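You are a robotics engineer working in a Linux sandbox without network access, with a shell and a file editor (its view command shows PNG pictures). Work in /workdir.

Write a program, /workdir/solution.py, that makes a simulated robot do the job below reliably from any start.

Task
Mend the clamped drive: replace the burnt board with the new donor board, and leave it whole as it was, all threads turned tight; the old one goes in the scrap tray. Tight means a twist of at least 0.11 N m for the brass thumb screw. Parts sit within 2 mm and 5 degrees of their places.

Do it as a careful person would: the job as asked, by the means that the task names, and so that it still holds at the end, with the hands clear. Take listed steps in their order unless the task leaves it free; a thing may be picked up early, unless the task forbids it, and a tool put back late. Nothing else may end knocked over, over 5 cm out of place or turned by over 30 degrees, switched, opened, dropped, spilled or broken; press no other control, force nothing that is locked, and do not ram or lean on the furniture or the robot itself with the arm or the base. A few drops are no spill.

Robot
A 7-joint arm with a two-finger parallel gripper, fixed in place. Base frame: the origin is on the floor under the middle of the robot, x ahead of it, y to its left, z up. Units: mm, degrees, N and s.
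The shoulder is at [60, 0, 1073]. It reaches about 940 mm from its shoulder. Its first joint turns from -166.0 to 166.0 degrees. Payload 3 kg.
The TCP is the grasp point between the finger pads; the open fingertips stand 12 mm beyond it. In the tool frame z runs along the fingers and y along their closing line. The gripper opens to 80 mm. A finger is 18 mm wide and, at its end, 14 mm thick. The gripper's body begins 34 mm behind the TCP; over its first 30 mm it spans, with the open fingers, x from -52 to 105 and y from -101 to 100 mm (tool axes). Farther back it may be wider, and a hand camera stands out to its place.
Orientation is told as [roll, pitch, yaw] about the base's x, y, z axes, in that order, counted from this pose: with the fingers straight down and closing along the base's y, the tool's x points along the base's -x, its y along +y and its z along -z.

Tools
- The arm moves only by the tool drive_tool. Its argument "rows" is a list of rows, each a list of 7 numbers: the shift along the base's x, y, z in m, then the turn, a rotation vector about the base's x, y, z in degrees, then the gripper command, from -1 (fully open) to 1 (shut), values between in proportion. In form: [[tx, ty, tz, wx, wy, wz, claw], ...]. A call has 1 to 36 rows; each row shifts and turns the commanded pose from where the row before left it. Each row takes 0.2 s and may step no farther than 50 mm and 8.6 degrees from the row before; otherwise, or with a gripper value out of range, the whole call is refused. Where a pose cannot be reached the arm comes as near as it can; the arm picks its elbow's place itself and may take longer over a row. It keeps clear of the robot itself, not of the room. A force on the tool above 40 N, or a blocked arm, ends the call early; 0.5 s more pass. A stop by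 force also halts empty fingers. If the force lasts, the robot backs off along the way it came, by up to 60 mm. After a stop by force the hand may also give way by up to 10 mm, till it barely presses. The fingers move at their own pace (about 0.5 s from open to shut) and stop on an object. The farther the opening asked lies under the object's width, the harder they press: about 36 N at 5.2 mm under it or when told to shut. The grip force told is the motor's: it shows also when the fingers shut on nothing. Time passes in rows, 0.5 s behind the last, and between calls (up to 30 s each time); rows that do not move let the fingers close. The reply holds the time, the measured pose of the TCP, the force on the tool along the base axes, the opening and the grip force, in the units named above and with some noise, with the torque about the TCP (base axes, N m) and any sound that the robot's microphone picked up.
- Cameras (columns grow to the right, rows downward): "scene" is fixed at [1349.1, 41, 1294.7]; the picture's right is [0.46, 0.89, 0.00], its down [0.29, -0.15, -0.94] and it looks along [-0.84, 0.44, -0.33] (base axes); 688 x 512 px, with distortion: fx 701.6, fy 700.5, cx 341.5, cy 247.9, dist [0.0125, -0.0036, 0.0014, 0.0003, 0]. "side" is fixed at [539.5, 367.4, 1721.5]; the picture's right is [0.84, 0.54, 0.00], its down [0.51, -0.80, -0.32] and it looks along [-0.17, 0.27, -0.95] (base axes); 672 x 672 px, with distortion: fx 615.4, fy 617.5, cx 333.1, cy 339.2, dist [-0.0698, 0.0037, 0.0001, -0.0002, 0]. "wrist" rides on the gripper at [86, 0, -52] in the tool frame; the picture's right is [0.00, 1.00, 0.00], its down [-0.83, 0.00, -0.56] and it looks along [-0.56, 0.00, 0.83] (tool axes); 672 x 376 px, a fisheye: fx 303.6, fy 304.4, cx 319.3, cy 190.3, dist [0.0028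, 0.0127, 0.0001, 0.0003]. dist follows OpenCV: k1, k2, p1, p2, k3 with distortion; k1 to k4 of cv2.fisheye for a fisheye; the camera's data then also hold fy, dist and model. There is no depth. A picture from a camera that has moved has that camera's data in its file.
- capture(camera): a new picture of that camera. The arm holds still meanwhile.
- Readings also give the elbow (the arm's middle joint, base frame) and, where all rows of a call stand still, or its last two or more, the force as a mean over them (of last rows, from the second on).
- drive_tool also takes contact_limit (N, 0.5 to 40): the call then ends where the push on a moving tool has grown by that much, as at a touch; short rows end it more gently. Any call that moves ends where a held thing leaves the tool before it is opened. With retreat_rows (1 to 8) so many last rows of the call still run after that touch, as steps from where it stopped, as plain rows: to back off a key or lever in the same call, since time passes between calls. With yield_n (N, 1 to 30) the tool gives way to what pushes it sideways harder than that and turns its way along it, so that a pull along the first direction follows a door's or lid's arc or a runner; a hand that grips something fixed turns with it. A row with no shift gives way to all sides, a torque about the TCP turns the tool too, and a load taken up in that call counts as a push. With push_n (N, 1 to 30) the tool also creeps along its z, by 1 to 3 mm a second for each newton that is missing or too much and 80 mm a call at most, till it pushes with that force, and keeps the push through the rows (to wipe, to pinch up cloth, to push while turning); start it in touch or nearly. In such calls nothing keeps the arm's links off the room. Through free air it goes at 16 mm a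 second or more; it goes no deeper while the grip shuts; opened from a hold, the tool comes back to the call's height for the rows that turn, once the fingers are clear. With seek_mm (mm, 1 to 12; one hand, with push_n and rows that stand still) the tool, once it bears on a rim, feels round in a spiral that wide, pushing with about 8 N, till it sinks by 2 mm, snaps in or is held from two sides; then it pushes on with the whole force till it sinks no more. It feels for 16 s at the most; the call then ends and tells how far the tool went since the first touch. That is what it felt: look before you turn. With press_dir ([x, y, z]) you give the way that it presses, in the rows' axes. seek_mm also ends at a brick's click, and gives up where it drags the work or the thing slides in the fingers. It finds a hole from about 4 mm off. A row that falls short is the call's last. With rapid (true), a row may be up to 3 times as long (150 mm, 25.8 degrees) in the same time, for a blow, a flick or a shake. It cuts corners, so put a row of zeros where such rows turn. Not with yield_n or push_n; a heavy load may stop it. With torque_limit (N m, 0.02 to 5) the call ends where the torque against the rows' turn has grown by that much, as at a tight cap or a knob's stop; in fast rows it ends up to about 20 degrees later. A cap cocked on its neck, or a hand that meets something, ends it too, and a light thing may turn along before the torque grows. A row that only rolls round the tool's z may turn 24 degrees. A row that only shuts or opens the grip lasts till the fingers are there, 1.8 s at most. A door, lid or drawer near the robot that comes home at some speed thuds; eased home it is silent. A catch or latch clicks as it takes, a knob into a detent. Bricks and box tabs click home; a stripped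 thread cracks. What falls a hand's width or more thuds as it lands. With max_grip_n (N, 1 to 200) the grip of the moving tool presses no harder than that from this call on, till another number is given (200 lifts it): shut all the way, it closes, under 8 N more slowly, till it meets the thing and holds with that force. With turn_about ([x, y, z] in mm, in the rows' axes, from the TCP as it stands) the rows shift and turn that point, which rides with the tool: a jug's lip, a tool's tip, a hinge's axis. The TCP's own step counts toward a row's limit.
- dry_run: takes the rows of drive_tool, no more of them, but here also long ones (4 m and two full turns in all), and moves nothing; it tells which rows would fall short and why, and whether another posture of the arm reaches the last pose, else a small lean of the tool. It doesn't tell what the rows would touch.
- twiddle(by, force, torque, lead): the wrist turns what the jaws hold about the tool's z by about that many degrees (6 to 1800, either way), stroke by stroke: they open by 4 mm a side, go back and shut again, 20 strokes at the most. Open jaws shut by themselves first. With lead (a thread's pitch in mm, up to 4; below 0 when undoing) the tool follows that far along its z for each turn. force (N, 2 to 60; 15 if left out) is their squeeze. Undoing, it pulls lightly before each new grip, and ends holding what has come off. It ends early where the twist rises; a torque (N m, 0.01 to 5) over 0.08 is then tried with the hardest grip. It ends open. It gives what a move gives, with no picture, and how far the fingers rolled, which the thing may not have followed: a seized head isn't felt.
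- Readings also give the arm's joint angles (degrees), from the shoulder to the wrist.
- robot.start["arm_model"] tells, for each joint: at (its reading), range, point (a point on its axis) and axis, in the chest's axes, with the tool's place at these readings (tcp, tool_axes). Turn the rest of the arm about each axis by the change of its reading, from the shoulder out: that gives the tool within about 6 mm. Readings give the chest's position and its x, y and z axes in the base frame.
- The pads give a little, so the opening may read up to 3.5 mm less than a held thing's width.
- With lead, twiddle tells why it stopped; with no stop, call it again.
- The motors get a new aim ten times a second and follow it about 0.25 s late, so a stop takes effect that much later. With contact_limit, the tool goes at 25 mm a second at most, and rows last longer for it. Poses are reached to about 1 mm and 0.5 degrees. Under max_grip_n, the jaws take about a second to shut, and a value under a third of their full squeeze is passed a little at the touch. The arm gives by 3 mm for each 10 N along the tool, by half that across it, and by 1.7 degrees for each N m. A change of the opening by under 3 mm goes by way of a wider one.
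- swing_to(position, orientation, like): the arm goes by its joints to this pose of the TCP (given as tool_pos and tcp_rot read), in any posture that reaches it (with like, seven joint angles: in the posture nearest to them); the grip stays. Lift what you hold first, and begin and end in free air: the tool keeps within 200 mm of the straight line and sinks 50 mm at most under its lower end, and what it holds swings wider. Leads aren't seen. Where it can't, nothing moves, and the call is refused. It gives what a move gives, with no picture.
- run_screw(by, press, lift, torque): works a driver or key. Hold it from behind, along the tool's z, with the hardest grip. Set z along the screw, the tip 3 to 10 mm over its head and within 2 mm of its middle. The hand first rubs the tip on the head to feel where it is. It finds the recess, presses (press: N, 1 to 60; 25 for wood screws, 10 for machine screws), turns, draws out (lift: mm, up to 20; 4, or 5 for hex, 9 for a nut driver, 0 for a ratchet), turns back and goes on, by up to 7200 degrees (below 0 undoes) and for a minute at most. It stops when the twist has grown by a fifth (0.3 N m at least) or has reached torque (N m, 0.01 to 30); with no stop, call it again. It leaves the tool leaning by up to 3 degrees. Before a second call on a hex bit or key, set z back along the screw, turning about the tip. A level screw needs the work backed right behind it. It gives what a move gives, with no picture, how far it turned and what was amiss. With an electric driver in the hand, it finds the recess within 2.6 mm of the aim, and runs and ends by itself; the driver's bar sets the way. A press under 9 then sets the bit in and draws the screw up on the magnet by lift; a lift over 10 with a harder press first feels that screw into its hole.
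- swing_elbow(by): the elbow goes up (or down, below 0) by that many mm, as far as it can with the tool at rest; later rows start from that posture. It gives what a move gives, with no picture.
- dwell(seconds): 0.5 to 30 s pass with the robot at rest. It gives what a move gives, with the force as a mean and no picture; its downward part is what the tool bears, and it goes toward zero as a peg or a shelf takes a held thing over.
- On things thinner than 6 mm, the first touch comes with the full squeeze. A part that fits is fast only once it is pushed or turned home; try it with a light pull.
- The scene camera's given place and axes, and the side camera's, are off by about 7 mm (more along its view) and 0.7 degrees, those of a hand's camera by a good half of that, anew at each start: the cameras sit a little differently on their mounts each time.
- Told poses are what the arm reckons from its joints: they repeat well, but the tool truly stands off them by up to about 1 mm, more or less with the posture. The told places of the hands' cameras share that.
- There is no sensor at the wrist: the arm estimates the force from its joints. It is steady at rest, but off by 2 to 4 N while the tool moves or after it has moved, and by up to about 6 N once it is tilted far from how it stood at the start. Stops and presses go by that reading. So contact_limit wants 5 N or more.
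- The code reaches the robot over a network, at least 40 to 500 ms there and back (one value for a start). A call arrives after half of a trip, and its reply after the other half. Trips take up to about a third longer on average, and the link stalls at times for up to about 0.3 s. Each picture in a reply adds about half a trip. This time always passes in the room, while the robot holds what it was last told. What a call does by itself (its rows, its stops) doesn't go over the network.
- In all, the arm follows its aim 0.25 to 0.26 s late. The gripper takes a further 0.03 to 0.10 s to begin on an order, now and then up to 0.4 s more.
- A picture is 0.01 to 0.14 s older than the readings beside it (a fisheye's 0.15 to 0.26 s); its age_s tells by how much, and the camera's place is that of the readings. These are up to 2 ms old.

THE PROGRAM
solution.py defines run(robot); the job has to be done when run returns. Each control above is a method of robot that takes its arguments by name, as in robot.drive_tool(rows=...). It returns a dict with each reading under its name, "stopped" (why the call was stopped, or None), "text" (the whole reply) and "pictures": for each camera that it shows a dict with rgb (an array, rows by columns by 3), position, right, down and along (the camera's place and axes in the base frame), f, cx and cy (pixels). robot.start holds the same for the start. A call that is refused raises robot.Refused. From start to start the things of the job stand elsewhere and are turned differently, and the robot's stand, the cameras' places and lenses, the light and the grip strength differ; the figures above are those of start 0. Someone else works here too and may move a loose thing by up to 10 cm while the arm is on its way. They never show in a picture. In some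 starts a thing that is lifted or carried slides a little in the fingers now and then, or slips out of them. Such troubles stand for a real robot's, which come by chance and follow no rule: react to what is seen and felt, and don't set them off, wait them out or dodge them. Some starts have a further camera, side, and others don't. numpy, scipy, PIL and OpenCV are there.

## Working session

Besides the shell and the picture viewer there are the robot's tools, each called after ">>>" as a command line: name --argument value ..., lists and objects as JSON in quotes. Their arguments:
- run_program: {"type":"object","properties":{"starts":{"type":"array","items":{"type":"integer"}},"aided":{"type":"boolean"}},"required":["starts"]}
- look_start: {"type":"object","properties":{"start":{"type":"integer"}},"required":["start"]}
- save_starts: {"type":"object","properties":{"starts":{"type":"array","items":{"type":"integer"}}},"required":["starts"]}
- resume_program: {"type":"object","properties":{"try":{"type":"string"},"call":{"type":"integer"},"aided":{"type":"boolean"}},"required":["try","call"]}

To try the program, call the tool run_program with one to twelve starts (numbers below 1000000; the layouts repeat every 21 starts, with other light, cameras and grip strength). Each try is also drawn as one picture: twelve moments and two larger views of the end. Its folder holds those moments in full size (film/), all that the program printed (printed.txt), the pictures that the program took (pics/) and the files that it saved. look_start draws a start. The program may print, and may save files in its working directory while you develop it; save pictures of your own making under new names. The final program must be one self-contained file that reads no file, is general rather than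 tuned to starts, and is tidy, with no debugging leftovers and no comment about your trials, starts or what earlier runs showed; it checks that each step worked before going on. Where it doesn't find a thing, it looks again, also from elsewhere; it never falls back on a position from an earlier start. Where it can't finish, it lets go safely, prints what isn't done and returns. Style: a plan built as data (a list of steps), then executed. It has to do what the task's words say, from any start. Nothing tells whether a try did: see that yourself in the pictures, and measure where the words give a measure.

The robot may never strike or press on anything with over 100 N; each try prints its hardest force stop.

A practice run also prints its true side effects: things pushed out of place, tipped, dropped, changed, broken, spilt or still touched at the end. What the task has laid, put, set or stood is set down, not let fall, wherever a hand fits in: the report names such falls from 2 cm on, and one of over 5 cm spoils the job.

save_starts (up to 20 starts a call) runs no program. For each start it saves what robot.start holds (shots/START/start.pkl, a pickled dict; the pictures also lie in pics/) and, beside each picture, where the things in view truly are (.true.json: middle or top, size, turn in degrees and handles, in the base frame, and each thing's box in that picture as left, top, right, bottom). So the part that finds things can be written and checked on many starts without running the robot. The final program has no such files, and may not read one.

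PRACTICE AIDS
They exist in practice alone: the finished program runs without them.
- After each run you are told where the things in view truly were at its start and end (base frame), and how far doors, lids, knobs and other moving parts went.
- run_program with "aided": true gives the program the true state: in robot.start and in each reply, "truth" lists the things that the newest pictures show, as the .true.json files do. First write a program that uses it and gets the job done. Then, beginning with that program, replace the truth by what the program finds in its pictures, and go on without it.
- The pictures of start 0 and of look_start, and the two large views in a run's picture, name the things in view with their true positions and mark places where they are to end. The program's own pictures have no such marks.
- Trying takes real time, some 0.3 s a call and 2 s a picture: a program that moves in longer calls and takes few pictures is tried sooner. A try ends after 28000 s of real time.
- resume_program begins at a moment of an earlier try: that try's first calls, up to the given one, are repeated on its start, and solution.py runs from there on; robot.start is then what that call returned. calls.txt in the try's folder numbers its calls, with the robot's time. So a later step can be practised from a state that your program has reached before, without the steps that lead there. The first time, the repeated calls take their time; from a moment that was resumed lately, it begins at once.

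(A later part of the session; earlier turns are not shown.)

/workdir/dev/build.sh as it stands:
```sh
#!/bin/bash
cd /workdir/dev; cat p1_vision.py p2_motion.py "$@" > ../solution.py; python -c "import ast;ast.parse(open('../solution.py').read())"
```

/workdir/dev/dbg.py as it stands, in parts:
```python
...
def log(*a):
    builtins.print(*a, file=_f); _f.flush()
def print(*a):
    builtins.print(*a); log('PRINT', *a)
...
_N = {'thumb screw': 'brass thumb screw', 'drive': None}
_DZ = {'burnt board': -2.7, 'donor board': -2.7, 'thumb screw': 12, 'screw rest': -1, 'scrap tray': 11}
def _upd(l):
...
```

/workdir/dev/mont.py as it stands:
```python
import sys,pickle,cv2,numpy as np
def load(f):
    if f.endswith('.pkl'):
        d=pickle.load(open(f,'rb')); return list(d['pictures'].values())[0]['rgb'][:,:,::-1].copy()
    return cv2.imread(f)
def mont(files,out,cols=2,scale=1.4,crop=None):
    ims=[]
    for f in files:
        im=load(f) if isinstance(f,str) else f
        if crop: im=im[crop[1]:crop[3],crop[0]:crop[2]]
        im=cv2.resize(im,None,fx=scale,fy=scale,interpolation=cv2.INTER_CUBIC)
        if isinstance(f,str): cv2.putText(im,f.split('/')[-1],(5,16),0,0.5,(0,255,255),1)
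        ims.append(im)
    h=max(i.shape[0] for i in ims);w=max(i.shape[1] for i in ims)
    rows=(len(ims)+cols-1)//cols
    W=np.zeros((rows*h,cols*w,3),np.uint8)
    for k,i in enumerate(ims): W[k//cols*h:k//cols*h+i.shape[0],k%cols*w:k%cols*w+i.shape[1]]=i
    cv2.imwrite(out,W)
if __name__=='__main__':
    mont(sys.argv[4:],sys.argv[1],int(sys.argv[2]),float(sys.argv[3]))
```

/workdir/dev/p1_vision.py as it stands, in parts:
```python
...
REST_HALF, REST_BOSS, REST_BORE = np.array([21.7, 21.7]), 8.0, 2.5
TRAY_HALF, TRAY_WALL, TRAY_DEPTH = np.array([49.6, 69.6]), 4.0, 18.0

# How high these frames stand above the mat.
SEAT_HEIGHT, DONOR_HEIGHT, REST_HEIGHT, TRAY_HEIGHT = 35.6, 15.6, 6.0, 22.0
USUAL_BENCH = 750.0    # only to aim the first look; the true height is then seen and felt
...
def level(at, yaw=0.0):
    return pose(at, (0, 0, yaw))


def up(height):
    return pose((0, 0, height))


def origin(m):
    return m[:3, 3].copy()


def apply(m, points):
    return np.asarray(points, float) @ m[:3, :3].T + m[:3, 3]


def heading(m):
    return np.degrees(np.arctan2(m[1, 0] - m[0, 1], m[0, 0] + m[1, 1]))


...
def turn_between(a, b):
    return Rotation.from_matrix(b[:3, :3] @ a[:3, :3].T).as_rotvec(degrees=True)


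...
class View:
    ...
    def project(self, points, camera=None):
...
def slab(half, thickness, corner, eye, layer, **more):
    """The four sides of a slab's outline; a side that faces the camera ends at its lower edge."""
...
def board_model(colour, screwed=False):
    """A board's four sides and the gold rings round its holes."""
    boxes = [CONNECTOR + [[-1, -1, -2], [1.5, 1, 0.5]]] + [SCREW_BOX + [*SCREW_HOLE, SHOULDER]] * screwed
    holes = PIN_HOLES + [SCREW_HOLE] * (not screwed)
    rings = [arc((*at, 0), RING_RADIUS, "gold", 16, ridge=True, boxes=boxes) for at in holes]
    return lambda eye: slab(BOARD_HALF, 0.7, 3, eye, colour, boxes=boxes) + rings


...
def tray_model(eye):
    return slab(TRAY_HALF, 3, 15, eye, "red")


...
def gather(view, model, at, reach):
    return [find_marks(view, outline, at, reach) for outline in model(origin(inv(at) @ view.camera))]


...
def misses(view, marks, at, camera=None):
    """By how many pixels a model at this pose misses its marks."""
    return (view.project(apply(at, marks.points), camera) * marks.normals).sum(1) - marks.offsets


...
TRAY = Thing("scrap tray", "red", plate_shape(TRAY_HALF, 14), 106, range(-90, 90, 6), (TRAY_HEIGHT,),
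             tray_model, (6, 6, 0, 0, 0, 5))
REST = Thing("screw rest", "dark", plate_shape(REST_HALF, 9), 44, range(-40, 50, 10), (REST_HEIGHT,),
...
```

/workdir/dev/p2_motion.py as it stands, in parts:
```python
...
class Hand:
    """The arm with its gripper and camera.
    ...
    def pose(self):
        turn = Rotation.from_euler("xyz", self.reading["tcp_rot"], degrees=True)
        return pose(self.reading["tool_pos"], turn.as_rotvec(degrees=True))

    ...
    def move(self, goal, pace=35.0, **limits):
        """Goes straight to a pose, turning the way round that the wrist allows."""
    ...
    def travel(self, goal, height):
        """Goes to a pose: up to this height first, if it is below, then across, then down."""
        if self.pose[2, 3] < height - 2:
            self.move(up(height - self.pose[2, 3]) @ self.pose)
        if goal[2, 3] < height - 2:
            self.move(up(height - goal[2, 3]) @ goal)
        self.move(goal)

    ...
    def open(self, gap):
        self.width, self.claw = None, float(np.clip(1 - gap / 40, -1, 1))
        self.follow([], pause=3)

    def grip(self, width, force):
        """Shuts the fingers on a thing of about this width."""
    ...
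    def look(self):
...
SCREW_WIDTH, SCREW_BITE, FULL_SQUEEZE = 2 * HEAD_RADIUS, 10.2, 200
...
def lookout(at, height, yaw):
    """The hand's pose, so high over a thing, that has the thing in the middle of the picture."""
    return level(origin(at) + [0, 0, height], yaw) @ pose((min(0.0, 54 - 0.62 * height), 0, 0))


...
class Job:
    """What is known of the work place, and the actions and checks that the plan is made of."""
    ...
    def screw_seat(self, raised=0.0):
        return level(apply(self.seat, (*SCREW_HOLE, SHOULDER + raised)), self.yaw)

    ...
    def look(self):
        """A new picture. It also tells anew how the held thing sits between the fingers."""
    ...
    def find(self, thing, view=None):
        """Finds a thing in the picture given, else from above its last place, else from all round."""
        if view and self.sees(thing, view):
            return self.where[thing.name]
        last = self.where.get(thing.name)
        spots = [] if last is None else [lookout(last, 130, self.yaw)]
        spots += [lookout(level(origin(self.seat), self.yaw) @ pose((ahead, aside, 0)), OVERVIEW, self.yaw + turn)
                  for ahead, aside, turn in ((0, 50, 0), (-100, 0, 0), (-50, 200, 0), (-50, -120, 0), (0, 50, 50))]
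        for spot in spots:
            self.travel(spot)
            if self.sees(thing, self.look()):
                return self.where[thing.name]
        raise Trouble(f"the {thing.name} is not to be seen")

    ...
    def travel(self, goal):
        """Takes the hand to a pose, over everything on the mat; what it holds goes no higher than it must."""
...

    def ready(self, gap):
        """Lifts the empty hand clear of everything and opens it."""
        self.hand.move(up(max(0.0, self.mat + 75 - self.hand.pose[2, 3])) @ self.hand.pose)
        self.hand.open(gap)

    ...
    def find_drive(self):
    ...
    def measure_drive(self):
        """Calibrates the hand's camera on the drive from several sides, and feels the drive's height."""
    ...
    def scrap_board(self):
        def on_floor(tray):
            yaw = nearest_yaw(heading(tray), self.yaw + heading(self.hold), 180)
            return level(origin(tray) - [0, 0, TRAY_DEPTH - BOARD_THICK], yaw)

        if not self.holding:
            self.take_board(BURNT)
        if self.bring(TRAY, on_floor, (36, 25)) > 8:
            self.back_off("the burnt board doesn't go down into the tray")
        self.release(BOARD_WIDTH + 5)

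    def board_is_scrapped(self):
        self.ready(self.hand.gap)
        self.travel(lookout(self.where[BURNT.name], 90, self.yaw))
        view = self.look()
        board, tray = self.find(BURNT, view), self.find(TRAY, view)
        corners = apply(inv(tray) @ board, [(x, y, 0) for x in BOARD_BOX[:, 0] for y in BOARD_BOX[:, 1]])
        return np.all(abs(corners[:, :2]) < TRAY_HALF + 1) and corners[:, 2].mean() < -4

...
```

```bash
cd /workdir; ls runs | tail -3; head -150 runs/012_start1/log.txt | cut -c1-200
```

```text
011_start7
011_start8
012_start1
===== find the drive
  1 drive move<travel<find_drive t3 [392.3, 554.7, 1025.4] [-0.2, 0.0, 54.8] g 80.0 F [-1.2, 0.2, -0.6] Mz 0.19  
  2 LOOK look<find_drive
      SEES drive True q0.73 [448.8  636.15 785.82] y-0.6 t0.3  0.3s
===== measure the drive's place
  3 drive move<travel<travel<measure_drive t6 [448.2, 540.7, 1025.8] [0.2, 0.0, 89.1] g 80.0 F [-2.7, 1.4, -0.7] Mz 0.32  
  4 LOOK look<measure_drive
      SEES drive True q0.78 [447.13 638.48 786.5 ] y-0.8 t0.4  0.4s
  5 drive move<travel<travel<measure_drive t10 [447.0, 639.4, 866.2] [0.0, 0.2, 24.5] g 80.0 F [-1.2, 0.7, -0.7] Mz 0.18  
  6 LOOK look<measure_drive
      SEES drive True q0.99 [447.69 634.85 785.44] y-0.6 t0.3  0.0s
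  7 drive move<travel<travel<measure_drive t14 [442.8, 635.9, 866.4] [0.2, 0.0, 154.6] g 80.0 F [-1.2, 0.8, 1.2] Mz 0.28  
  8 LOOK look<measure_drive
      SEES drive True q1.00 [443.99 635.73 786.73] y-0.7 t0.2  0.0s
  9 drive move<travel<travel<measure_drive t18 [444.2, 634.1, 876.9] [0.0, -0.1, 89.2] g 80.0 F [-0.6, 0.2, 0.7] Mz 0.01  
 10 LOOK look<measure_drive
      SEES drive True q1.00 [443.7  635.76 786.62] y-0.5 t0.0  0.0s
 11 drive move<travel<measure_drive t20 [443.5, 635.6, 831.0] [0.0, 0.0, 89.3] g 80.0 F [-0.9, 0.3, -0.2] Mz 0.19  
 12 LOOK look<measure_drive
      SEES drive True q1.00 [443.97 635.49 786.33] y-0.5 t0.2  0.0s
 13 drive open<measure_drive t22 [443.6, 635.5, 831.2] [0.0, -0.1, 89.3] g 62.0 F [-1.3, -0.4, -0.8] Mz 0.27  
 14 drive move<measure_drive t24 [443.8, 635.5, 812.3] [0.0, -0.1, 89.8] g 62.0 F [-1.6, 0.7, -0.4] Mz 0.17  
 15 drive move<feel<measure_drive t27 [444.0, 635.5, 794.5] [0.0, -0.1, 89.8] g 62.0 F [0.4, 0.1, 0.8] Mz 0.22 stopped in row 12: the force on the tool changed by as much as was ask 
 16 drive move<feel<measure_drive t28 [444.0, 635.4, 794.5] [0.0, -0.1, 89.8] g 62.0 F [0.0, 0.4, 0.7] Mz 0.13 stopped in row 3: the force on the tool changed by as much as was aske 
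 17 drive move<measure_drive t30 [443.9, 635.7, 834.6] [-0.1, -0.1, 89.7] g 62.0 F [0.1, -0.7, -2.0] Mz 0.21  
      SEES screw rest True q1.00 [378.11 491.26 759.3 ] y-0.6 t0.0 true [380.0, 490.0, 759.0] y0 t0 0.1s
      SEES scrap tray True q1.00 [573.74 539.6  763.3 ] y-0.5 t0.0 true [577.0, 540.0, 763.0] y0 t0 0.2s
      SEES donor board False q0.43  true [258.0, 595.0, 770.0] y-10 t0 0.8s
      MOUNT [ 2.54 -0.69 -4.22] [ 0.14  0.12 -0.24] seat [443.76 635.69 787.9 ] y-0.3 t0.0
===== undo the thumb screw and stand it in its rest
 18 drive move<ready<screw_height<park_screw t32 [443.8, 635.7, 834.4] [-0.1, -0.1, 89.8] g 62.0 F [-1.0, -0.2, -1.6] Mz 0.16  
 19 drive open<ready<screw_height<park_screw t34 [443.8, 635.7, 834.4] [-0.1, -0.1, 89.8] g 34.0 F [-1.5, 0.4, -1.7] Mz 0.18  
 20 drive move<travel<screw_height<park_screw t35 [445.6, 633.6, 828.9] [-0.1, -0.1, 89.3] g 34.0 F [-1.0, 0.8, 1.4] Mz 0.23  
 21 LOOK look<screw_height<park_screw
      MARK_DRIVE [ 0.23 -0.27 -0.  ]
      SCREW_HEIGHT -0.34741083647077176 true [447.0, 633.0, 795.0] y0 t0
 22 drive move<twiddle<undo_screw<park_screw t38 [445.8, 633.8, 809.3] [0.1, 0.3, 89.3] g 34.0 F [-0.1, 1.4, -0.1] Mz 0.12  
 23 twidd twiddle<twiddle<undo_screw<park_screw t88 [446.8, 633.0, 810.9] [0.7, -0.3, -90.2] g 27.8 F [-0.6, 0.2, -1.7] Mz 0.24  -720.0
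 24 drive move<twiddle<undo_screw<park_screw t89 [445.7, 633.6, 810.6] [0.2, -0.1, -90.2] g 27.8 F [-1.5, 0.3, -1.2] Mz 0.1  
 25 twidd twiddle<twiddle<undo_screw<park_screw t147 [446.7, 633.4, 813.2] [0.0, 0.4, -90.2] g 27.7 F [-1.1, 0.4, -1.0] Mz 0.24  -720.0
 26 drive move<twiddle<undo_screw<park_screw t148 [446.2, 633.5, 811.5] [-0.2, 0.0, -90.2] g 27.7 F [-0.3, 0.7, -0.1] Mz 0.25  
 27 twidd twiddle<twiddle<undo_screw<park_screw t165 [447.0, 632.2, 816.7] [-0.2, 0.0, -90.2] g 16.7 F [-1.3, 0.0, -1.6] Mz 0.18 it has come off its thread and is still held -180.0
 28 drive grip<undo_screw<park_screw t167 [447.0, 632.2, 816.7] [-0.2, 0.0, -90.2] g 16.7 F [-0.9, -1.0, -1.7] Mz 0.13  
 29 drive move<travel<travel<bring<park_screw t168 [447.3, 632.2, 823.2] [-0.2, 0.0, -90.2] g 16.7 F [-0.7, -0.1, -1.5] Mz 0.2  
 30 drive move<travel<travel<bring<park_screw t174 [378.6, 491.6, 823.0] [0.2, 0.0, 90.1] g 16.7 F [-0.4, 1.7, -0.8] Mz 0.16  
 31 drive move<travel<travel<bring<park_screw t175 [377.7, 491.8, 811.7] [-0.3, 0.2, 89.6] g 16.7 F [-0.1, 0.5, -0.4] Mz 0.15  
 32 LOOK look<bring<park_screw
      HOLD thumb screw True [-0.07  0.86 -2.59] [0.   0.27 0.09] at [376.9  491.63 797.1 ] y89.6 t0.5 true [378.0, 491.0, 797.0] y-2 t0
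      SEES screw rest True q1.00 [378.76 490.59 759.3 ] y-0.4 t0.0 true [380.0, 490.0, 759.0] y0 t0 0.0s
 33 drive move<travel<bring<park_screw t177 [379.3, 490.6, 796.6] [0.0, -0.5, 89.6] g 16.7 F [-1.4, -0.2, -0.1] Mz 0.2  
 34 LOOK look<bring<park_screw
      HOLD thumb screw True [-0.49  0.82 -2.27] [0.   0.44 0.06] at [378.46 490.15 782.33] y89.6 t0.1 true [380.0, 490.0, 782.0] y-2 t0
      SEES screw rest True q1.00 [378.89 490.79 759.3 ] y-0.4 t0.0 true [380.0, 490.0, 759.0] y0 t0 0.0s
 35 drive move<bring<park_screw t179 [380.0, 491.0, 796.1] [0.0, -0.5, 89.6] g 16.7 F [-0.7, 0.3, 0.3] Mz 0.19  
 36 drive move<feel<bring<park_screw t181 [380.4, 490.7, 787.6] [0.0, -0.5, 89.6] g 16.7 F [-0.2, 0.2, 1.0] Mz 0.21 stopped in row 8: the force on the tool changed by as much as was aske 
 37 drive move<feel<bring<park_screw t183 [380.3, 490.8, 787.6] [0.0, -0.5, 89.6] g 16.7 F [-0.2, -0.1, 1.1] Mz 0.22 stopped in row 3: the force on the tool changed by as much as was aske 
      BRING -0.17 true [380.0, 490.0, 773.0] y-2 t0
 38 drive open<release<park_screw t184 [380.3, 490.8, 787.5] [0.0, -0.5, 89.6] g 33.7 F [-0.1, 0.0, 0.4] Mz 0.18  
 39 drive move<release<park_screw t186 [380.4, 490.0, 811.8] [0.0, -0.4, 89.6] g 33.7 F [-0.6, 1.0, -0.8] Mz 0.17  
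 40 drive move<ready<screw_is_parked t187 [380.3, 490.6, 827.7] [0.0, -0.5, 89.6] g 33.7 F [-0.6, 0.7, -0.4] Mz -0.01  
 41 drive open<ready<screw_is_parked t189 [380.3, 490.6, 827.6] [0.0, -0.5, 89.6] g 33.7 F [0.0, 0.3, -0.1] Mz 0.03  
 42 drive move<travel<screw_is_parked t190 [378.8, 490.4, 828.5] [-0.3, 0.2, 89.6] g 33.7 F [0.4, 0.6, -1.0] Mz 0.26  
 43 LOOK look<screw_is_parked
      SEES thumb screw True q0.81 [379.27 490.01 773.33] y89.6 t0.1 true [381.0, 490.0, 773.0] y-2 t0 0.0s
===== lay the burnt board in the scrap tray
 44 drive move<ready<take_board<scrap_board t192 [378.8, 490.3, 828.4] [-0.2, 0.2, 89.6] g 33.7 F [-0.4, 0.9, -0.2] Mz 0.26  
 45 drive open<ready<take_board<scrap_board t193 [378.8, 490.3, 828.4] [-0.2, 0.2, 89.6] g 61.7 F [-0.5, 0.9, 0.3] Mz 0.22  
 46 drive move<travel<travel<approach<take_board<scrap_board t195 [378.9, 490.6, 832.2] [-0.2, 0.2, 89.6] g 61.7 F [-0.5, 0.2, -0.1] Mz 0.15  
 47 drive move<travel<travel<approach<take_board<scrap_board t197 [443.7, 634.1, 877.4] [0.2, -0.2, 89.6] g 61.7 F [-1.1, -0.4, -1.1] Mz 0.31  
 48 LOOK look<approach<take_board<scrap_board
      SEES burnt board True q1.00 [443.85 635.45 790.84] y-0.3 t0.3 true [445.0, 635.0, 790.0] y0 t0 0.0s
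 49 drive move<travel<approach<take_board<scrap_board t199 [444.3, 635.2, 837.8] [-0.1, 0.0, 89.9] g 61.7 F [-1.0, 0.8, -0.5] Mz 0.2  
 50 LOOK look<approach<take_board<scrap_board
      SEES burnt board True q1.00 [443.81 635.72 790.85] y-0.3 t0.2 true [445.0, 635.0, 790.0] y0 t0 0.0s
 51 drive move<take_board<scrap_board t200 [443.4, 635.9, 810.4] [0.0, 0.2, 89.9] g 61.7 F [-1.3, -0.1, -0.5] Mz 0.1  
 52 drive move<feel<take_board<scrap_board t203 [444.2, 636.3, 796.3] [0.0, 0.2, 89.4] g 61.7 F [-1.0, 1.0, 0.1] Mz 0.15  
 53 drive grip<take<take_board<scrap_board t206 [445.0, 635.8, 796.3] [0.4, 0.0, 89.5] g 49.2 F [-0.7, 0.5, 0.5] Mz 0.08  
 54 drive move<take<take_board<scrap_board t208 [444.9, 635.7, 803.6] [0.4, 0.0, 89.5] g 49.2 F [-2.1, 0.9, -0.5] Mz 0.25  
 55 drive move<travel<travel<bring<scrap_board t209 [444.9, 635.7, 809.1] [0.4, 0.0, 89.5] g 49.2 F [-1.2, 1.6, -2.3] Mz 0.11  
 56 drive move<travel<travel<bring<scrap_board t211 [574.6, 539.8, 808.4] [0.1, 0.2, 89.0] g 49.2 F [-0.4, 0.2, -2.4] Mz 0.05  
 57 drive move<travel<travel<bring<scrap_board t212 [574.5, 540.3, 802.6] [0.3, -0.5, 89.6] g 49.2 F [-0.2, 0.3, -0.5] Mz 0.09  
 58 LOOK look<bring<scrap_board
      HOLD burnt board True [-0.55  0.88 -8.19] [-89.84   0.1    0.08] at [573.59 539.8  797.11] y-0.2 t0.7 true [575.0, 539.0, 797.0] y0 t0
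      SEES scrap tray True q0.88 [575.82 540.16 763.3 ] y-0.4 t0.0 true [577.0, 540.0, 763.0] y0 t0 0.0s
 59 drive move<travel<bring<scrap_board t214 [576.5, 540.1, 790.5] [0.1, 0.2, 89.6] g 49.2 F [-0.4, 0.4, 0.4] Mz 0.29  
 60 LOOK look<bring<scrap_board
      HOLD burnt board True [-0.37  0.18 -8.24] [-89.83   0.08   0.31] at [576.31 539.7  784.96] y-0.2 t0.2 true [577.0, 539.0, 785.0] y0 t0
      SEES scrap tray False q0.45  true [577.0, 540.0, 763.0] y0 t0 0.2s
 61 drive move<travel<travel<find<bring<scrap_board t216 [577.2, 540.5, 809.0] [0.1, 0.2, 89.6] g 49.2 F [-1.2, 0.8, -0.3] Mz 0.12  
 62 drive move<travel<travel<find<bring<scrap_board t218 [575.6, 513.0, 904.2] [-0.1, 0.0, 89.6] g 49.2 F [-0.3, 1.4, -0.8] Mz 0.2  
 63 LOOK look<find<bring<scrap_board
      HOLD burnt board True [ 0.01  0.77 -8.54] [-89.96  -0.15   0.27] at [574.83 513.   898.35] y-0.4 t0.4 true [576.0, 512.0, 898.0] y0 t1
      SEES scrap tray True q0.88 [576.01 540.18 763.3 ] y-0.4 t0.0 true [577.0, 540.0, 763.0] y0 t0 0.0s
 64 drive move<travel<travel<bring<scrap_board t220 [576.9, 540.5, 808.0] [0.0, 0.3, 89.6] g 49.2 F [-0.9, 1.3, -1.1] Mz 0.23  
 65 drive move<travel<travel<bring<scrap_board t221 [576.8, 540.5, 791.8] [0.0, 0.3, 89.5] g 49.2 F [-0.7, 1.0, -1.3] Mz 0.17  
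 66 LOOK look<bring<scrap_board
      HOLD burnt board True [-0.46  0.7  -8.23] [-89.81   0.06   0.24] at [576.1  540.   786.27] y-0.3 t0.1 true [577.0, 539.0, 786.0] y0 t1
      SEES scrap tray False q0.38  true [577.0, 540.0, 763.0] y0 t0 0.2s
 67 drive move<travel<travel<find<bring<scrap_board t223 [576.6, 540.4, 809.1] [0.0, 0.3, 89.5] g 49.2 F [-0.8, 1.0, -0.1] Mz 0.21  
 68 drive move<travel<travel<find<bring<scrap_board t225 [576.2, 513.2, 903.9] [0.3, -0.1, 90.0] g 49.2 F [-0.7, 0.7, -1.8] Mz 0.28  
 69 LOOK look<find<bring<scrap_board
      HOLD burnt board True [ 0.04  0.84 -8.5 ] [-89.94  -0.17   0.2 ] at [575.32 513.24 898.1 ] y0.1 t0.3 true [576.0, 512.0, 898.0] y0 t0
      SEES scrap tray True q0.93 [575.9  540.19 763.3 ] y-0.4 t0.0 true [577.0, 540.0, 763.0] y0 t0 0.0s
 70 drive move<travel<travel<bring<scrap_board t227 [576.8, 541.0, 808.2] [0.0, 0.3, 89.4] g 49.2 F [-0.1, 0.9, -0.4] Mz 0.23  
 71 drive move<travel<travel<bring<scrap_board t228 [576.6, 540.1, 791.6] [0.0, 0.3, 89.4] g 49.2 F [-0.6, -0.3, -1.5] Mz 0.28  
 72 LOOK look<bring<scrap_board
      HOLD burnt board True [-0.32  1.12 -8.04] [-89.86   0.15   0.23] at [575.48 539.76 786.26] y-0.5 t0.2 true [576.0, 539.0, 786.0] y0 t0
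      SEES scrap tray False q0.45  true [577.0, 540.0, 763.0] y0 t0 0.2s
 73 drive move<travel<travel<find<bring<scrap_board t230 [576.3, 540.0, 808.2] [0.1, 0.3, 89.4] g 49.2 F [0.0, 0.5, -0.3] Mz 0.18  
 74 drive move<travel<travel<find<bring<scrap_board t232 [575.7, 513.6, 904.5] [0.2, -0.2, 90.0] g 49.2 F [0.3, 0.3, -1.1] Mz 0.19  
 75 LOOK look<find<bring<scrap_board
      HOLD burnt board True [-0.42  0.62 -8.55] [-90.13  -0.1    0.08] at [575.06 513.19 898.65] y-0.1 t0.3 true [576.0, 512.0, 899.0] y0 t0
      SEES scrap tray True q0.93 [576.23 540.33 763.3 ] y-0.5 t0.0 true [577.0, 540.0, 763.0] y0 t0 0.0s
 76 drive move<travel<travel<bring<scrap_board t234 [577.3, 541.3, 808.5] [0.1, 0.3, 89.2] g 49.2 F [0.7, -0.4, -0.5] Mz 0.27  
 77 drive move<travel<travel<bring<scrap_board t235 [576.8, 540.6, 791.0] [0.1, 0.0, 89.8] g 49.2 F [0.4, -1.1, 0.3] Mz 0.18  
 78 LOOK look<bring<scrap_board
      HOLD burnt board True [-0.65  0.88 -7.94] [-89.92   0.15   0.21] at [575.91 539.94 785.76] y-0.1 t0.3 true [577.0, 539.0, 785.0] y0 t0
      SEES scrap tray True q0.69 [575.85 539.91 763.3 ] y-0.8 t0.0 true [577.0, 540.0, 763.0] y0 t0 0.2s
 79 drive move<bring<scrap_board t237 [576.9, 540.5, 790.1] [0.1, 0.1, 89.3] g 49.2 F [-0.9, 0.6, -0.1] Mz 0.11  
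 80 drive move<feel<bring<scrap_board t241 [577.3, 540.4, 768.6] [-0.3, 0.3, 89.3] g 49.2 F [-0.3, -0.9, 0.8] Mz 0.23 stopped in row 14: the force on the tool changed by as much as was ask 
 81 drive move<feel<bring<scrap_board t242 [577.2, 540.2, 768.6] [-0.3, 0.3, 88.8] g 49.2 F [-1.2, 0.6, 1.1] Mz 0.21 stopped in row 4: the force on the tool changed by as much as was aske 
      BRING 2.76 true [577.0, 539.0, 763.0] y-1 t1
 82 drive open<release<scrap_board t244 [577.0, 540.2, 768.6] [-0.2, 0.3, 88.8] g 54.8 F [0.1, 0.8, 0.1] Mz 0.17  
 83 drive move<release<scrap_board t246 [576.7, 540.5, 792.8] [-0.2, 0.3, 88.8] g 54.8 F [-1.2, 1.2, -1.1] Mz 0.29  
 84 drive move<ready<board_is_scrapped t247 [576.6, 540.8, 828.1] [-0.2, 0.3, 88.8] g 54.8 F [-0.8, 0.5, -0.6] Mz 0.3  
 85 drive open<ready<board_is_scrapped t248 [576.6, 540.7, 827.6] [-0.2, 0.3, 88.8] g 54.8 F [-1.1, 0.5, -1.2] Mz 0.19  
 86 drive move<travel<board_is_scrapped t250 [576.5, 536.8, 851.1] [-0.4, -0.1, 89.8] g 54.8 F [-0.8, 0.4, 0.6] Mz 0.12  
 87 LOOK look<board_is_scrapped
      SEES burnt board True q1.00 [574.86 541.17 759.95] y-1.6 t0.3 true [576.0, 540.0, 760.0] y-1 t0 0.0s
      SEES scrap tray True q0.98 [576.  541.2 763.3] y-0.1 t0.0 true [577.0, 541.0, 763.0] y0 t0 0.0s
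===== seat the donor board on the drive
 88 drive move<ready<take_board<seat_donor t251 [576.2, 537.0, 850.8] [-0.4, -0.1, 89.8] g 54.8 F [-0.4, -0.2, 0.1] Mz 0.18  
 89 drive open<ready<take_board<seat_donor t253 [576.3, 536.9, 850.8] [0.1, -0.3, 89.8] g 61.8 F [-0.4, 0.5, 0.0] Mz 0.13  
 90 drive move<travel<travel<find<approach<take_board<seat_donor t256 [393.1, 542.1, 1027.9] [-0.2, 0.3, 89.7] g 61.8 F [-0.1, -0.5, -0.3] Mz 0.24  
 91 LOOK look<find<approach<take_board<seat_donor
      SEES donor board False q0.38  true [258.0, 595.0, 770.0] y-10 t0 0.6s
 92 drive move<travel<travel<find<approach<take_board<seat_donor t259 [443.1, 439.9, 1027.2] [0.2, -0.1, 89.8] g 61.8 F [-1.5, 1.4, -0.8] Mz 0.27  
 93 LOOK look<find<approach<take_board<seat_donor
      SEES donor board False q0.50  true [258.0, 595.0, 770.0] y-10 t0 0.5s
 94 drive move<travel<travel<find<approach<take_board<seat_donor t262 [241.9, 491.9, 1028.6] [-0.1, -0.1, 89.5] g 61.8 F [0.5, -0.3, -0.7] Mz 0.19  
 95 LOOK look<find<approach<take_board<seat_donor
      SEES donor board False q0.34  true [258.0, 595.0, 770.0] y-10 t0 0.7s
 96 drive move<travel<travel<find<approach<take_board<seat_donor t266 [563.7, 490.1, 1027.1] [0.0, -0.1, 89.5] g 61.8 F [-0.4, 0.7, -0.6] Mz 0.09  
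 97 LOOK look<find<approach<take_board<seat_donor
      SEES donor board False q0.37  true [258.0, 595.0, 770.0] y-10 t0 0.6s
 98 drive move<travel<travel<find<approach<take_board<seat_donor t270 [466.1, 575.2, 1028.3] [-0.1, 0.2, 140.1] g 61.8 F [-0.6, 0.7, 0.6] Mz 0.19  
 99 LOOK look<find<approach<take_board<seat_donor
      SEES donor board False q0.38  true [258.0, 595.0, 770.0] y-10 t0 0.7s
PRINT Trying to seat the donor board on the drive: the donor board is not to be seen.
100 drive move<ready<take_board<seat_donor t272 [466.3, 575.1, 1028.4] [-0.1, 0.1, 140.0] g 61.8 F [-0.9, 0.4, 0.2] Mz 0.28  
```

```bash
cd /workdir/dev; cat > off.py <<'E'
import pickle,glob,os,sys,time
exec(open('/workdir/dev/p1_vision.py').read()); exec(open('/workdir/dev/p2_motion.py').read())
from mont import mont
np.set_printoptions(precision=2,suppress=True,linewidth=160)
class FakeRobot:
    def __init__(s,d): s.start=d
    def capture(s,camera): return s.start
def load(run,tag,mount=None):
    d=pickle.load(open(f'/workdir/runs/{run}/snap_{tag}.pkl','rb')); h=Hand(FakeRobot(d))
    h.mount=d.get('mount',np.eye(4)) if mount is None else mount
    v=h.look(); v.rgb=d['pictures']['wrist']['rgb']; v.hand=h; v.d=d
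    v.T={t['name']:t for t in d.get('truth',[]) if 'centre' in t}
    return v
def draw(v,items,scale=2,crop=None,gain=1.0):
    im=cv2.resize(np.clip(v.layers['rgb'][:,:,::-1]*gain,0,255).astype(np.uint8),None,fx=scale,fy=scale,interpolation=cv2.INTER_CUBIC); allp=[]
    for model,at in items:
        for m in gather(v,model,at,3):
            if not len(m.points): continue
            px=v.project(apply(at,m.points)); e=misses(v,m,at); allp.append(px)
            for p,ee,w in zip(px,e,m.weights):
                cv2.circle(im,tuple(np.round((p+0.5)*scale-0.5).astype(int)),1,(255,255,255) if abs(ee)<1.3 and w>0.15 else (255,0,255),-1)
    if crop is not None:
        c=((np.concatenate(allp).min(0)+np.concatenate(allp).max(0))/2*scale).astype(int); h=np.array(crop)*scale//2
        im=cv2.copyMakeBorder(im,h[1],h[1],h[0],h[0],0)[c[1]:c[1]+2*h[1],c[0]:c[0]+2*h[0]]
    return im
RUNS=sorted(os.path.basename(r) for r in glob.glob('/workdir/runs/01[01]_*'))
E
python - <<'E'
from off import *
T=level((576,540.2,774.3),-0.4)
mont([draw(load('012_start1',t),[(tray_model,T)],1) for t in ('058','060')],'../pics/m.png',2,1.4)
E
```

```text
(no output)
```

View /workdir/pics/m.png

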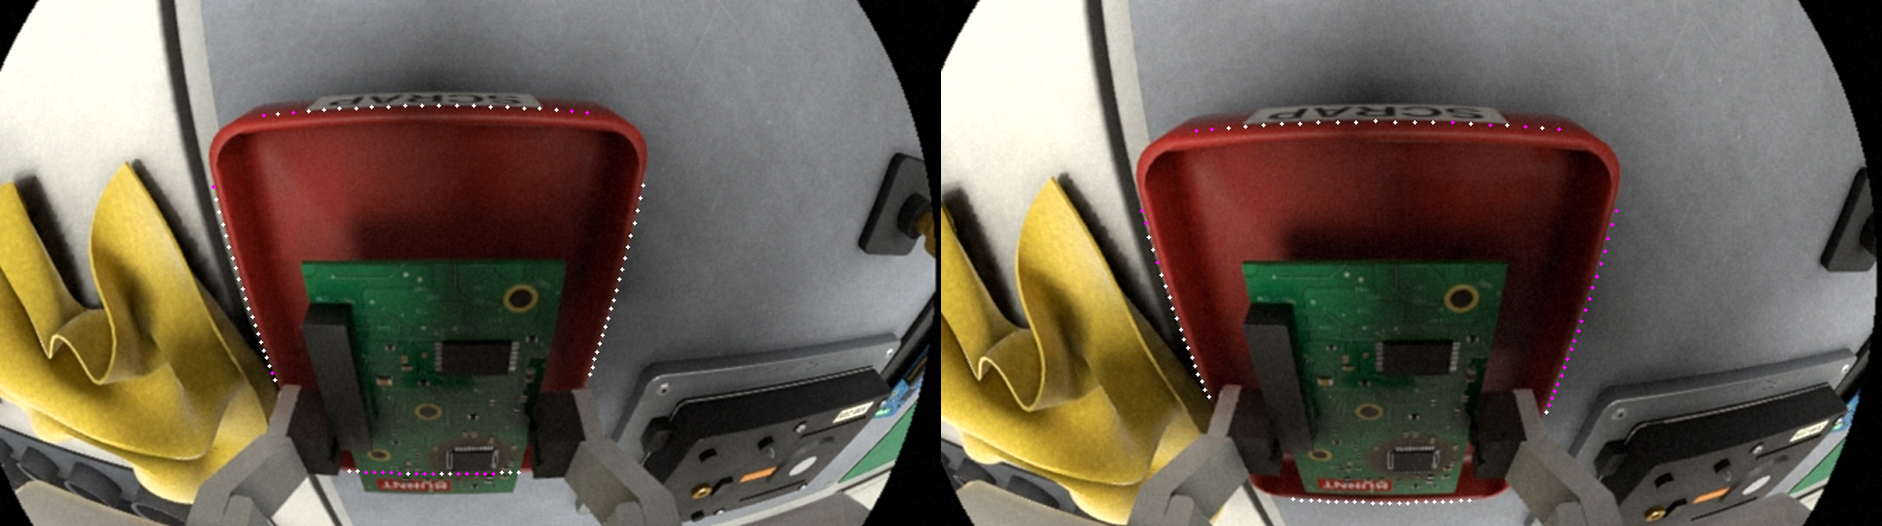

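```bash
cd /workdir/dev; python - <<'E'
s=open('p1_vision.py').read()
s=s.replace('''    """A board's four sides and the gold rings round its holes."""''','''    """A board's four sides and, from near enough, the gold rings round its holes."""''')
s=s.replace("boxes=boxes) + rings\n","boxes=boxes) + rings * int(norm(eye) < 220)\n")
s=s.replace("np.array([49.6, 69.6]), 4.0, 18.0","np.array([49.7, 69.7]), 4.0, 17.0").replace("35.6, 15.6, 6.0, 22.0","35.6, 15.6, 6.0, 21.0")
s=s.replace("slab(TRAY_HALF, 3, 15","slab(TRAY_HALF, 2.5, 15").replace("tray_model, (6, 6, 0, 0, 0, 5)","tray_model, (6, 6, 0.5, 0, 0, 5)")
s=s.replace("TRAY_HALF, TRAY_WALL, TRAY_DEPTH = np.array([49.7, 69.7]), 4.0, 17.0","TRAY_HALF, TRAY_DEPTH = np.array([49.7, 69.7]), 17.0")
open('p1_vision.py','w').write(s)
s=open('p2_motion.py').read()
s=s.replace("on_floor, (36, 25))","on_floor, (38,))")
s=s.replace("[lookout(last, 130, self.yaw)]","[lookout(last, 70, self.yaw), lookout(last, 140, self.yaw)]")
s=s.replace('''        self.hand.move(up(max(0.0, self.mat + 75 - self.hand.pose[2, 3])) @ self.hand.pose)
        self.hand.open(gap)''','''        if self.hand.pose[2, 3] < self.mat + 73:
            self.hand.move(up(self.mat + 80 - self.hand.pose[2, 3]) @ self.hand.pose)
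        if gap:
            self.hand.open(gap)''').replace("def ready(self, gap):","def ready(self, gap=None):").replace("self.ready(self.hand.gap)","self.ready()")
open('p2_motion.py','w').write(s)
s=open('dbg.py').read()
s=s.replace("'burnt board': -2.7, 'donor board': -2.7","'burnt board': -2.9, 'donor board': -2.9").replace("'scrap tray': 11","'scrap tray': 10")
open('dbg.py','w').write(s)
E
./build.sh dbg.py
```

```text
(no output)
```

>>> run_program --starts '[1,2]' --aided true

```text
start 1: the program ran to its end; ended at 436 s after 133 calls; force stops 0; side effects: none; picture: runs/013_start1/film.png
truly, at the start (base frame, mm): donor board middle [258.0, 595.0, 770.0], turned -10.0 degrees; brass thumb screw middle [447.0, 633.0, 795.0], turned 0.0 degrees; burnt board middle [445.0, 635.0, 790.0], turned 0.0 degrees; scrap tray top [577.0, 540.0, 756.0], turned 0.0 degrees; screw rest middle [380.0, 490.0, 759.0], turned 0.0 degrees; scrap tray middle [577.0, 540.0, 763.0], turned 0.0 degrees; board rest middle [258.0, 595.0, 759.0], turned -10.0 degrees
truly, at the end (base frame, mm): donor board middle [445.0, 635.0, 790.0], turned 0.0 degrees; brass thumb screw middle [447.0, 633.0, 795.0], turned -43.0 degrees; burnt board middle [578.0, 540.0, 760.0], turned 0.0 degrees; scrap tray top [576.0, 541.0, 756.0], turned 0.0 degrees; screw rest middle [380.0, 491.0, 759.0], turned 0.0 degrees; scrap tray middle [576.0, 541.0, 763.0], turned 0.0 degrees; board rest middle [258.0, 595.0, 759.0], turned -10.0 degrees; yellow cloth middle [733.0, 565.0, 768.0], its own corners [[814.0, 545.0, 757.0], [755.0, 510.0, 751.0], [668.0, 481.0, 757.0], [737.0, 695.0, 751.0]], 35% lying open
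The drive is mended.

start 2: the program ran to its end; ended at 433 s after 135 calls; force stops 0; side effects: none; picture: runs/013_start2/film.png
truly, at the start (base frame, mm): donor board middle [286.0, 472.0, 770.0], turned 20.0 degrees; brass thumb screw middle [497.0, 583.0, 795.0], turned 0.0 degrees; burnt board middle [495.0, 585.0, 790.0], turned 0.0 degrees; scrap tray top [627.0, 490.0, 756.0], turned 0.0 degrees; blue corner bumper middle [-20.0, 450.0, 758.0], turned 95.0 degrees; blue corner bumper middle [30.0, 456.0, 758.0], turned 4.0 degrees; blue corner bumper middle [-70.0, 456.0, 758.0], turned -84.0 degrees; lower case half middle [-45.0, 570.0, 758.0], turned 0.0 degrees; ribbed case lid middle [105.0, 585.0, 758.0], turned 12.0 degrees; green bridge board middle [-192.0, 565.0, 770.0], turned 0.0 degrees; parts board middle [-193.0, 585.0, 761.0], turned 0.0 degrees; small bare drive middle [-193.0, 635.0, 770.0], turned 0.0 degrees; board rest middle [286.0, 472.0, 759.0], turned 20.0 degrees; head stack middle [-373.0, 475.0, 773.0], turned 0.0 degrees
truly, at the end (base frame, mm): donor board middle [496.0, 585.0, 790.0], turned 0.0 degrees; brass thumb screw middle [497.0, 583.0, 795.0], turned -43.0 degrees; burnt board middle [627.0, 489.0, 760.0], turned 0.0 degrees; scrap tray top [628.0, 490.0, 756.0], turned 0.0 degrees; screw rest middle [430.0, 440.0, 759.0], turned 0.0 degrees; scrap tray middle [628.0, 490.0, 763.0], turned 0.0 degrees; board rest middle [286.0, 472.0, 759.0], turned 20.0 degrees; yellow cloth middle [783.0, 514.0, 768.0], its own corners [[865.0, 495.0, 757.0], [806.0, 459.0, 751.0], [718.0, 431.0, 757.0], [787.0, 645.0, 751.0]], 35% lying open
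The drive is mended.
```

```bash
cd /workdir; sed -n '/seat the donor/,$p' runs/013_start2/log.txt | cut -c1-190 | grep -v -E "LOOK|open<|ready<"
```

```text
===== seat the donor board on the drive
 69 drive move<travel<travel<approach<take_board<seat_donor t231 [286.5, 471.1, 860.8] [0.2, -0.2, 109.8] g 62.3 F [0.4, -1.3, 0.9] Mz 0.11  
      SEES donor board True q1.00 [285.57 472.44 770.59] y19.5 t0.0 true [286.0, 472.0, 770.0] y20 t0 0.0s
 71 drive move<travel<approach<take_board<seat_donor t233 [286.3, 472.5, 817.1] [0.0, 0.3, 109.3] g 62.3 F [1.1, 0.1, 0.6] Mz -0.25  
      SEES donor board True q1.00 [285.62 472.67 770.52] y19.5 t0.1 true [286.0, 472.0, 770.0] y20 t0 0.0s
 73 drive move<take_board<seat_donor t235 [285.1, 473.3, 789.4] [0.3, -0.1, 109.3] g 62.3 F [0.1, -0.6, 1.3] Mz 0.12  
 74 drive move<feel<take_board<seat_donor t237 [286.7, 472.0, 775.2] [-0.1, 0.0, 109.6] g 62.3 F [-0.8, -0.7, 0.8] Mz -0.07  
 75 drive grip<take<take_board<seat_donor t240 [286.7, 472.0, 775.3] [-0.1, 0.0, 109.6] g 49.1 F [-0.9, -1.5, 0.8] Mz -0.06  
 76 drive move<take<take_board<seat_donor t242 [286.7, 471.6, 782.8] [-0.1, 0.0, 109.6] g 49.1 F [-0.9, -0.5, -0.1] Mz -0.03  
 77 drive move<travel<travel<bring<seat_donor t243 [286.2, 472.0, 808.7] [-0.1, 0.0, 109.6] g 49.1 F [0.2, -0.9, 0.7] Mz -0.11  
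 78 drive move<travel<travel<bring<seat_donor t245 [495.3, 584.4, 809.7] [-0.3, 0.0, 90.0] g 49.1 F [-1.5, 0.6, 1.1] Mz -0.1  
      HOLD donor board True [ 0.52  1.55 -8.08] [-90.16   0.46   0.21] at [493.8  584.91 804.51] y-0.2 t0.3 true [495.0, 585.0, 804.0] y0 t0
      MARK_DRIVE [ 0.27 -0.65 -0.  ]
 80 drive move<travel<bring<seat_donor t247 [495.6, 584.0, 803.2] [-0.3, 0.0, 90.1] g 49.1 F [-0.6, -1.0, 1.9] Mz -0.18  
      HOLD donor board True [ 0.79  0.9  -7.99] [-90.22   0.51   0.11] at [494.75 584.78 798.11] y-0.1 t0.2 true [495.0, 584.0, 798.0] y0 t0
      MARK_DRIVE [ 0.72 -0.36 -0.  ]
 82 drive move<bring<seat_donor t249 [496.1, 585.2, 802.1] [-0.7, 0.3, 90.1] g 49.1 F [-0.1, 0.1, 1.9] Mz -0.13  
 83 drive move<feel<bring<seat_donor t251 [495.9, 584.8, 795.7] [-0.6, 0.0, 90.1] g 49.1 F [-0.4, -0.2, 1.5] Mz 0.1 stopped in row 7: the force on the tool changed by as much as was aske 
 84 drive move<feel<bring<seat_donor t252 [495.9, 584.9, 795.7] [-0.6, 0.0, 90.1] g 49.1 F [-0.7, -0.6, 1.2] Mz 0.0 stopped in row 3: the force on the tool changed by as much as was aske 
      BRING -0.10 true [496.0, 585.0, 790.0] y0 t0
 86 drive move<release<seat_donor t256 [495.8, 584.8, 820.3] [-0.6, 0.0, 90.2] g 60.1 F [0.3, 0.0, -1.3] Mz -0.06  
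 88 drive move<travel<donor_is_seated t258 [494.3, 585.7, 843.2] [0.0, 0.1, 90.1] g 60.1 F [0.1, -1.7, 0.3] Mz -0.2  
      MARK_DRIVE [0.12 0.01 0.  ]
      SEES donor board True q0.98 [494.71 585.69 790.79] y0.1 t0.1 true [496.0, 585.0, 790.0] y0 t0 0.0s
===== turn the thumb screw in
 91 drive move<travel<screw_height<refit_screw t262 [496.1, 584.0, 829.0] [0.0, 0.1, 90.1] g 33.5 F [-0.5, -0.2, 1.2] Mz -0.09  
      MARK_DRIVE [-0.22 -0.07  0.  ]
      SCREW_HEIGHT None true [431.0, 440.0, 773.0] y-4 t0
 94 drive move<travel<travel<approach<take_screw<refit_screw t264 [496.2, 583.5, 831.6] [0.0, 0.1, 90.1] g 33.5 F [-0.3, -1.3, 0.6] Mz -0.1  
 95 drive move<travel<travel<approach<take_screw<refit_screw t266 [429.8, 441.0, 835.1] [-0.1, 0.0, 89.6] g 33.5 F [0.6, -0.5, -0.1] Mz -0.14  
      SEES thumb screw True q0.85 [429.59 440.73 772.87] y89.9 t0.1 true [431.0, 440.0, 773.0] y-4 t0 0.0s
 97 drive move<travel<approach<take_screw<refit_screw t268 [429.9, 440.5, 806.7] [0.3, -0.2, 90.1] g 33.5 F [0.1, -0.4, 1.2] Mz -0.12  
      SEES thumb screw True q0.94 [429.59 440.93 772.87] y89.9 t0.1 true [431.0, 440.0, 773.0] y-4 t0 0.0s
 99 drive move<take_screw<refit_screw t270 [428.8, 441.0, 797.3] [-0.1, 0.1, 90.1] g 33.5 F [-0.8, 0.2, 0.8] Mz -0.07  
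100 drive move<take_screw<refit_screw t271 [430.2, 440.6, 786.8] [-0.1, 0.1, 89.6] g 33.5 F [0.0, -1.7, 1.5] Mz -0.15  
101 drive grip<take<take_screw<refit_screw t274 [430.2, 440.6, 786.9] [-0.1, 0.1, 89.6] g 16.7 F [-0.1, -1.2, 1.1] Mz -0.11  
102 drive move<take<take_screw<refit_screw t275 [430.1, 440.8, 795.1] [-0.1, 0.0, 89.6] g 16.7 F [0.2, -1.1, -0.6] Mz -0.25  
103 drive move<travel<travel<bring<start_screw<refit_screw t277 [430.3, 441.1, 821.8] [-0.1, 0.0, 89.6] g 16.7 F [0.1, -0.6, 0.4] Mz -0.14  
104 drive move<travel<travel<bring<start_screw<refit_screw t278 [496.2, 582.6, 823.5] [-0.1, 0.1, 89.6] g 16.7 F [0.0, 0.0, 1.9] Mz -0.1  
      HOLD thumb screw True [ 0.22  1.14 -1.67] [0.34 0.19 0.25] at [495.03 582.76 809.83] y89.9 t0.3 true [496.0, 582.0, 810.0] y-4 t0
      MARK_DRIVE [ 0.06 -0.34 -0.  ]
106 drive move<travel<bring<start_screw<refit_screw t280 [497.8, 583.1, 817.9] [-0.3, -0.3, 89.6] g 16.7 F [-0.3, -1.0, 1.7] Mz -0.01  
      HOLD thumb screw True [ 0.27  1.39 -1.48] [0.34 0.34 0.14] at [496.46 583.37 804.41] y89.9 t0.2 true [497.0, 583.0, 804.0] y-4 t0
      MARK_DRIVE [ 0.04 -0.21 -0.  ]
108 drive move<bring<start_screw<refit_screw t282 [497.4, 583.2, 816.6] [-0.3, -0.3, 89.6] g 16.7 F [-0.9, -0.3, 1.4] Mz 0.02  
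109 drive move<feel<bring<start_screw<refit_screw t284 [497.4, 583.1, 811.4] [-0.2, -0.3, 89.6] g 16.7 F [-0.2, -0.7, 1.6] Mz -0.2 stopped in row 6: the force on the tool changed by as much 
110 drive move<feel<bring<start_screw<refit_screw t286 [497.4, 583.2, 811.4] [-0.2, -0.3, 89.6] g 16.7 F [-0.1, -0.7, 1.7] Mz -0.24 stopped in row 4: the force on the tool changed by as much
      BRING 0.12 true [497.0, 583.0, 797.0] y-4 t0
111 drive start_screw<refit_screw t291 [497.6, 582.8, 811.2] [-0.2, -0.6, -30.8] g 16.9 F [5.1, 2.5, 2.3] Mz 0.14  
112 drive move<start_screw<refit_screw t292 [497.6, 582.8, 811.2] [-0.1, -0.7, -30.7] g 16.9 F [4.2, 3.6, 1.4] Mz 0.12 stopped in row 4: the force on the tool changed by as much as was aske 
114 drive move<twiddle<refit_screw t296 [494.2, 583.7, 812.2] [-0.2, 0.4, -30.3] g 29.9 F [1.1, -0.3, 0.0] Mz -0.3  
115 twidd twiddle<twiddle<refit_screw t343 [497.3, 582.7, 811.4] [0.1, 0.7, -30.8] g 28.3 F [-0.1, -0.8, 1.2] Mz -0.06  720.0
116 drive move<twiddle<refit_screw t344 [496.1, 584.1, 810.8] [-0.3, -0.2, -30.8] g 28.3 F [-0.3, -1.5, 1.1] Mz -0.07  
117 twidd twiddle<twiddle<refit_screw t397 [497.6, 583.4, 809.3] [-0.3, 0.3, 62.3] g 27.7 F [-0.7, -0.6, 2.7] Mz -0.21 the twist at the wrist rose to the torque asked for 623.0
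120 drive move<travel<travel<screw_height<screw_is_home t401 [496.4, 583.2, 832.1] [-0.1, 0.0, 90.3] g 33.7 F [-0.2, -1.4, 1.0] Mz 0.21  
121 drive move<travel<travel<screw_height<screw_is_home t402 [495.8, 583.6, 829.2] [-0.1, 0.0, 89.7] g 33.7 F [0.1, -2.0, 0.4] Mz -0.12  
      MARK_DRIVE [ 0.32 -0.33 -0.  ]
      SCREW_HEIGHT -0.2606083692635366 true [497.0, 583.0, 795.0] y-30 t0
===== tighten the thumb screw
123 drive move<tighten_screw t405 [496.6, 583.7, 824.4] [0.0, 0.0, 140.0] g 33.7 F [0.6, -1.4, 1.7] Mz -0.09  
124 drive move<tighten_screw t407 [496.9, 583.7, 809.2] [0.0, 0.0, 139.9] g 33.7 F [1.2, -0.2, 2.8] Mz -0.04  
125 drive grip<tighten_screw t409 [496.8, 583.6, 809.1] [0.0, -0.1, 139.9] g 16.7 F [0.2, 0.5, 1.8] Mz -0.12  
126 drive move<tighten_screw t417 [497.5, 583.9, 809.0] [0.0, -0.1, 69.5] g 16.7 F [5.6, 3.8, 1.1] Mz 0.1  
127 drive move<tighten_screw t421 [497.1, 582.8, 808.9] [0.0, 0.0, 40.2] g 16.7 F [2.0, -2.1, 1.6] Mz 0.14  
131 drive move<travel<travel<screw_height<screw_is_home t428 [495.7, 583.8, 833.0] [0.1, 0.1, 89.9] g 33.7 F [0.1, -1.3, 0.8] Mz -0.15  
132 drive move<travel<travel<screw_height<screw_is_home t429 [496.0, 583.8, 829.2] [0.1, 0.0, 89.8] g 33.7 F [0.4, -1.6, 1.0] Mz -0.1  
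      MARK_DRIVE [ 0.18 -0.51 -0.  ]
      SCREW_HEIGHT -0.3505834274033077 true [497.0, 583.0, 795.0] y-43 t0
134 drive move<travel<travel<withdraw t431 [496.2, 583.5, 831.4] [0.1, 0.1, 89.8] g 33.7 F [0.6, -0.6, 1.7] Mz -0.11  
135 drive move<travel<travel<withdraw t433 [494.0, 490.0, 1028.2] [-0.1, -0.2, 89.9] g 33.7 F [0.0, -1.2, 1.9] Mz -0.05  
PRINT The drive is mended.
```

```bash
cd /workdir/dev; python - <<'E'
from off import *
for t in ('004','006','008','010','012'):
    v=load('013_start2',t); print(v.d['joint angles'],v.d['tcp_rot'],origin(inv(v.hand.pose)@v.told),turn_between(np.eye(4),inv(v.hand.pose)@v.told))
E
cat > e8.py <<'E'


def explore(job):
    job.find_drive(); job.measure_drive()
    log('SEAT', origin(job.seat), heading(job.seat))
    S = job.screw_seat()
    for height, turn in ((45, -110), (45, -55), (45, 0), (45, 55), (45, 110), (45, 160), (45, 55), (45, -55), (90, -110), (90, 0), (90, 110)):
        job.travel(lookout(job.seat, height, job.yaw + turn)); job.look(); log('VIEW', _n[0], height, turn)
    job.hand.open(34)
    for turn in (90, 0, -90):
        for side in (-1.5, 1.5):
            job.travel(S @ level((0, 0, 2), turn) @ pose((0, side, 0))); job.hand.grip(SCREW_WIDTH, 200); log('GRIP', turn, side, origin(job.hand.pose), job.hand.reading['force']); job.hand.open(30)
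    job.hand.open(34); job.ready()
def run(robot):
    explore(Job(robot))
E
./build.sh dbg.py e8.py
```

```text
Traceback (most recent call last):
  File "<stdin>", line 3, in <module>
  File "/workdir/dev/off.py", line 9, in load
    d=pickle.load(open(f'/workdir/runs/{run}/snap_{tag}.pkl','rb')); h=Hand(FakeRobot(d))
                  ~~~~^^^^^^^^^^^^^^^^^^^^^^^^^^^^^^^^^^^^^^^^^^^^
FileNotFoundError: [Errno 2] No such file or directory: '/workdir/runs/013_start2/snap_004.pkl'
```

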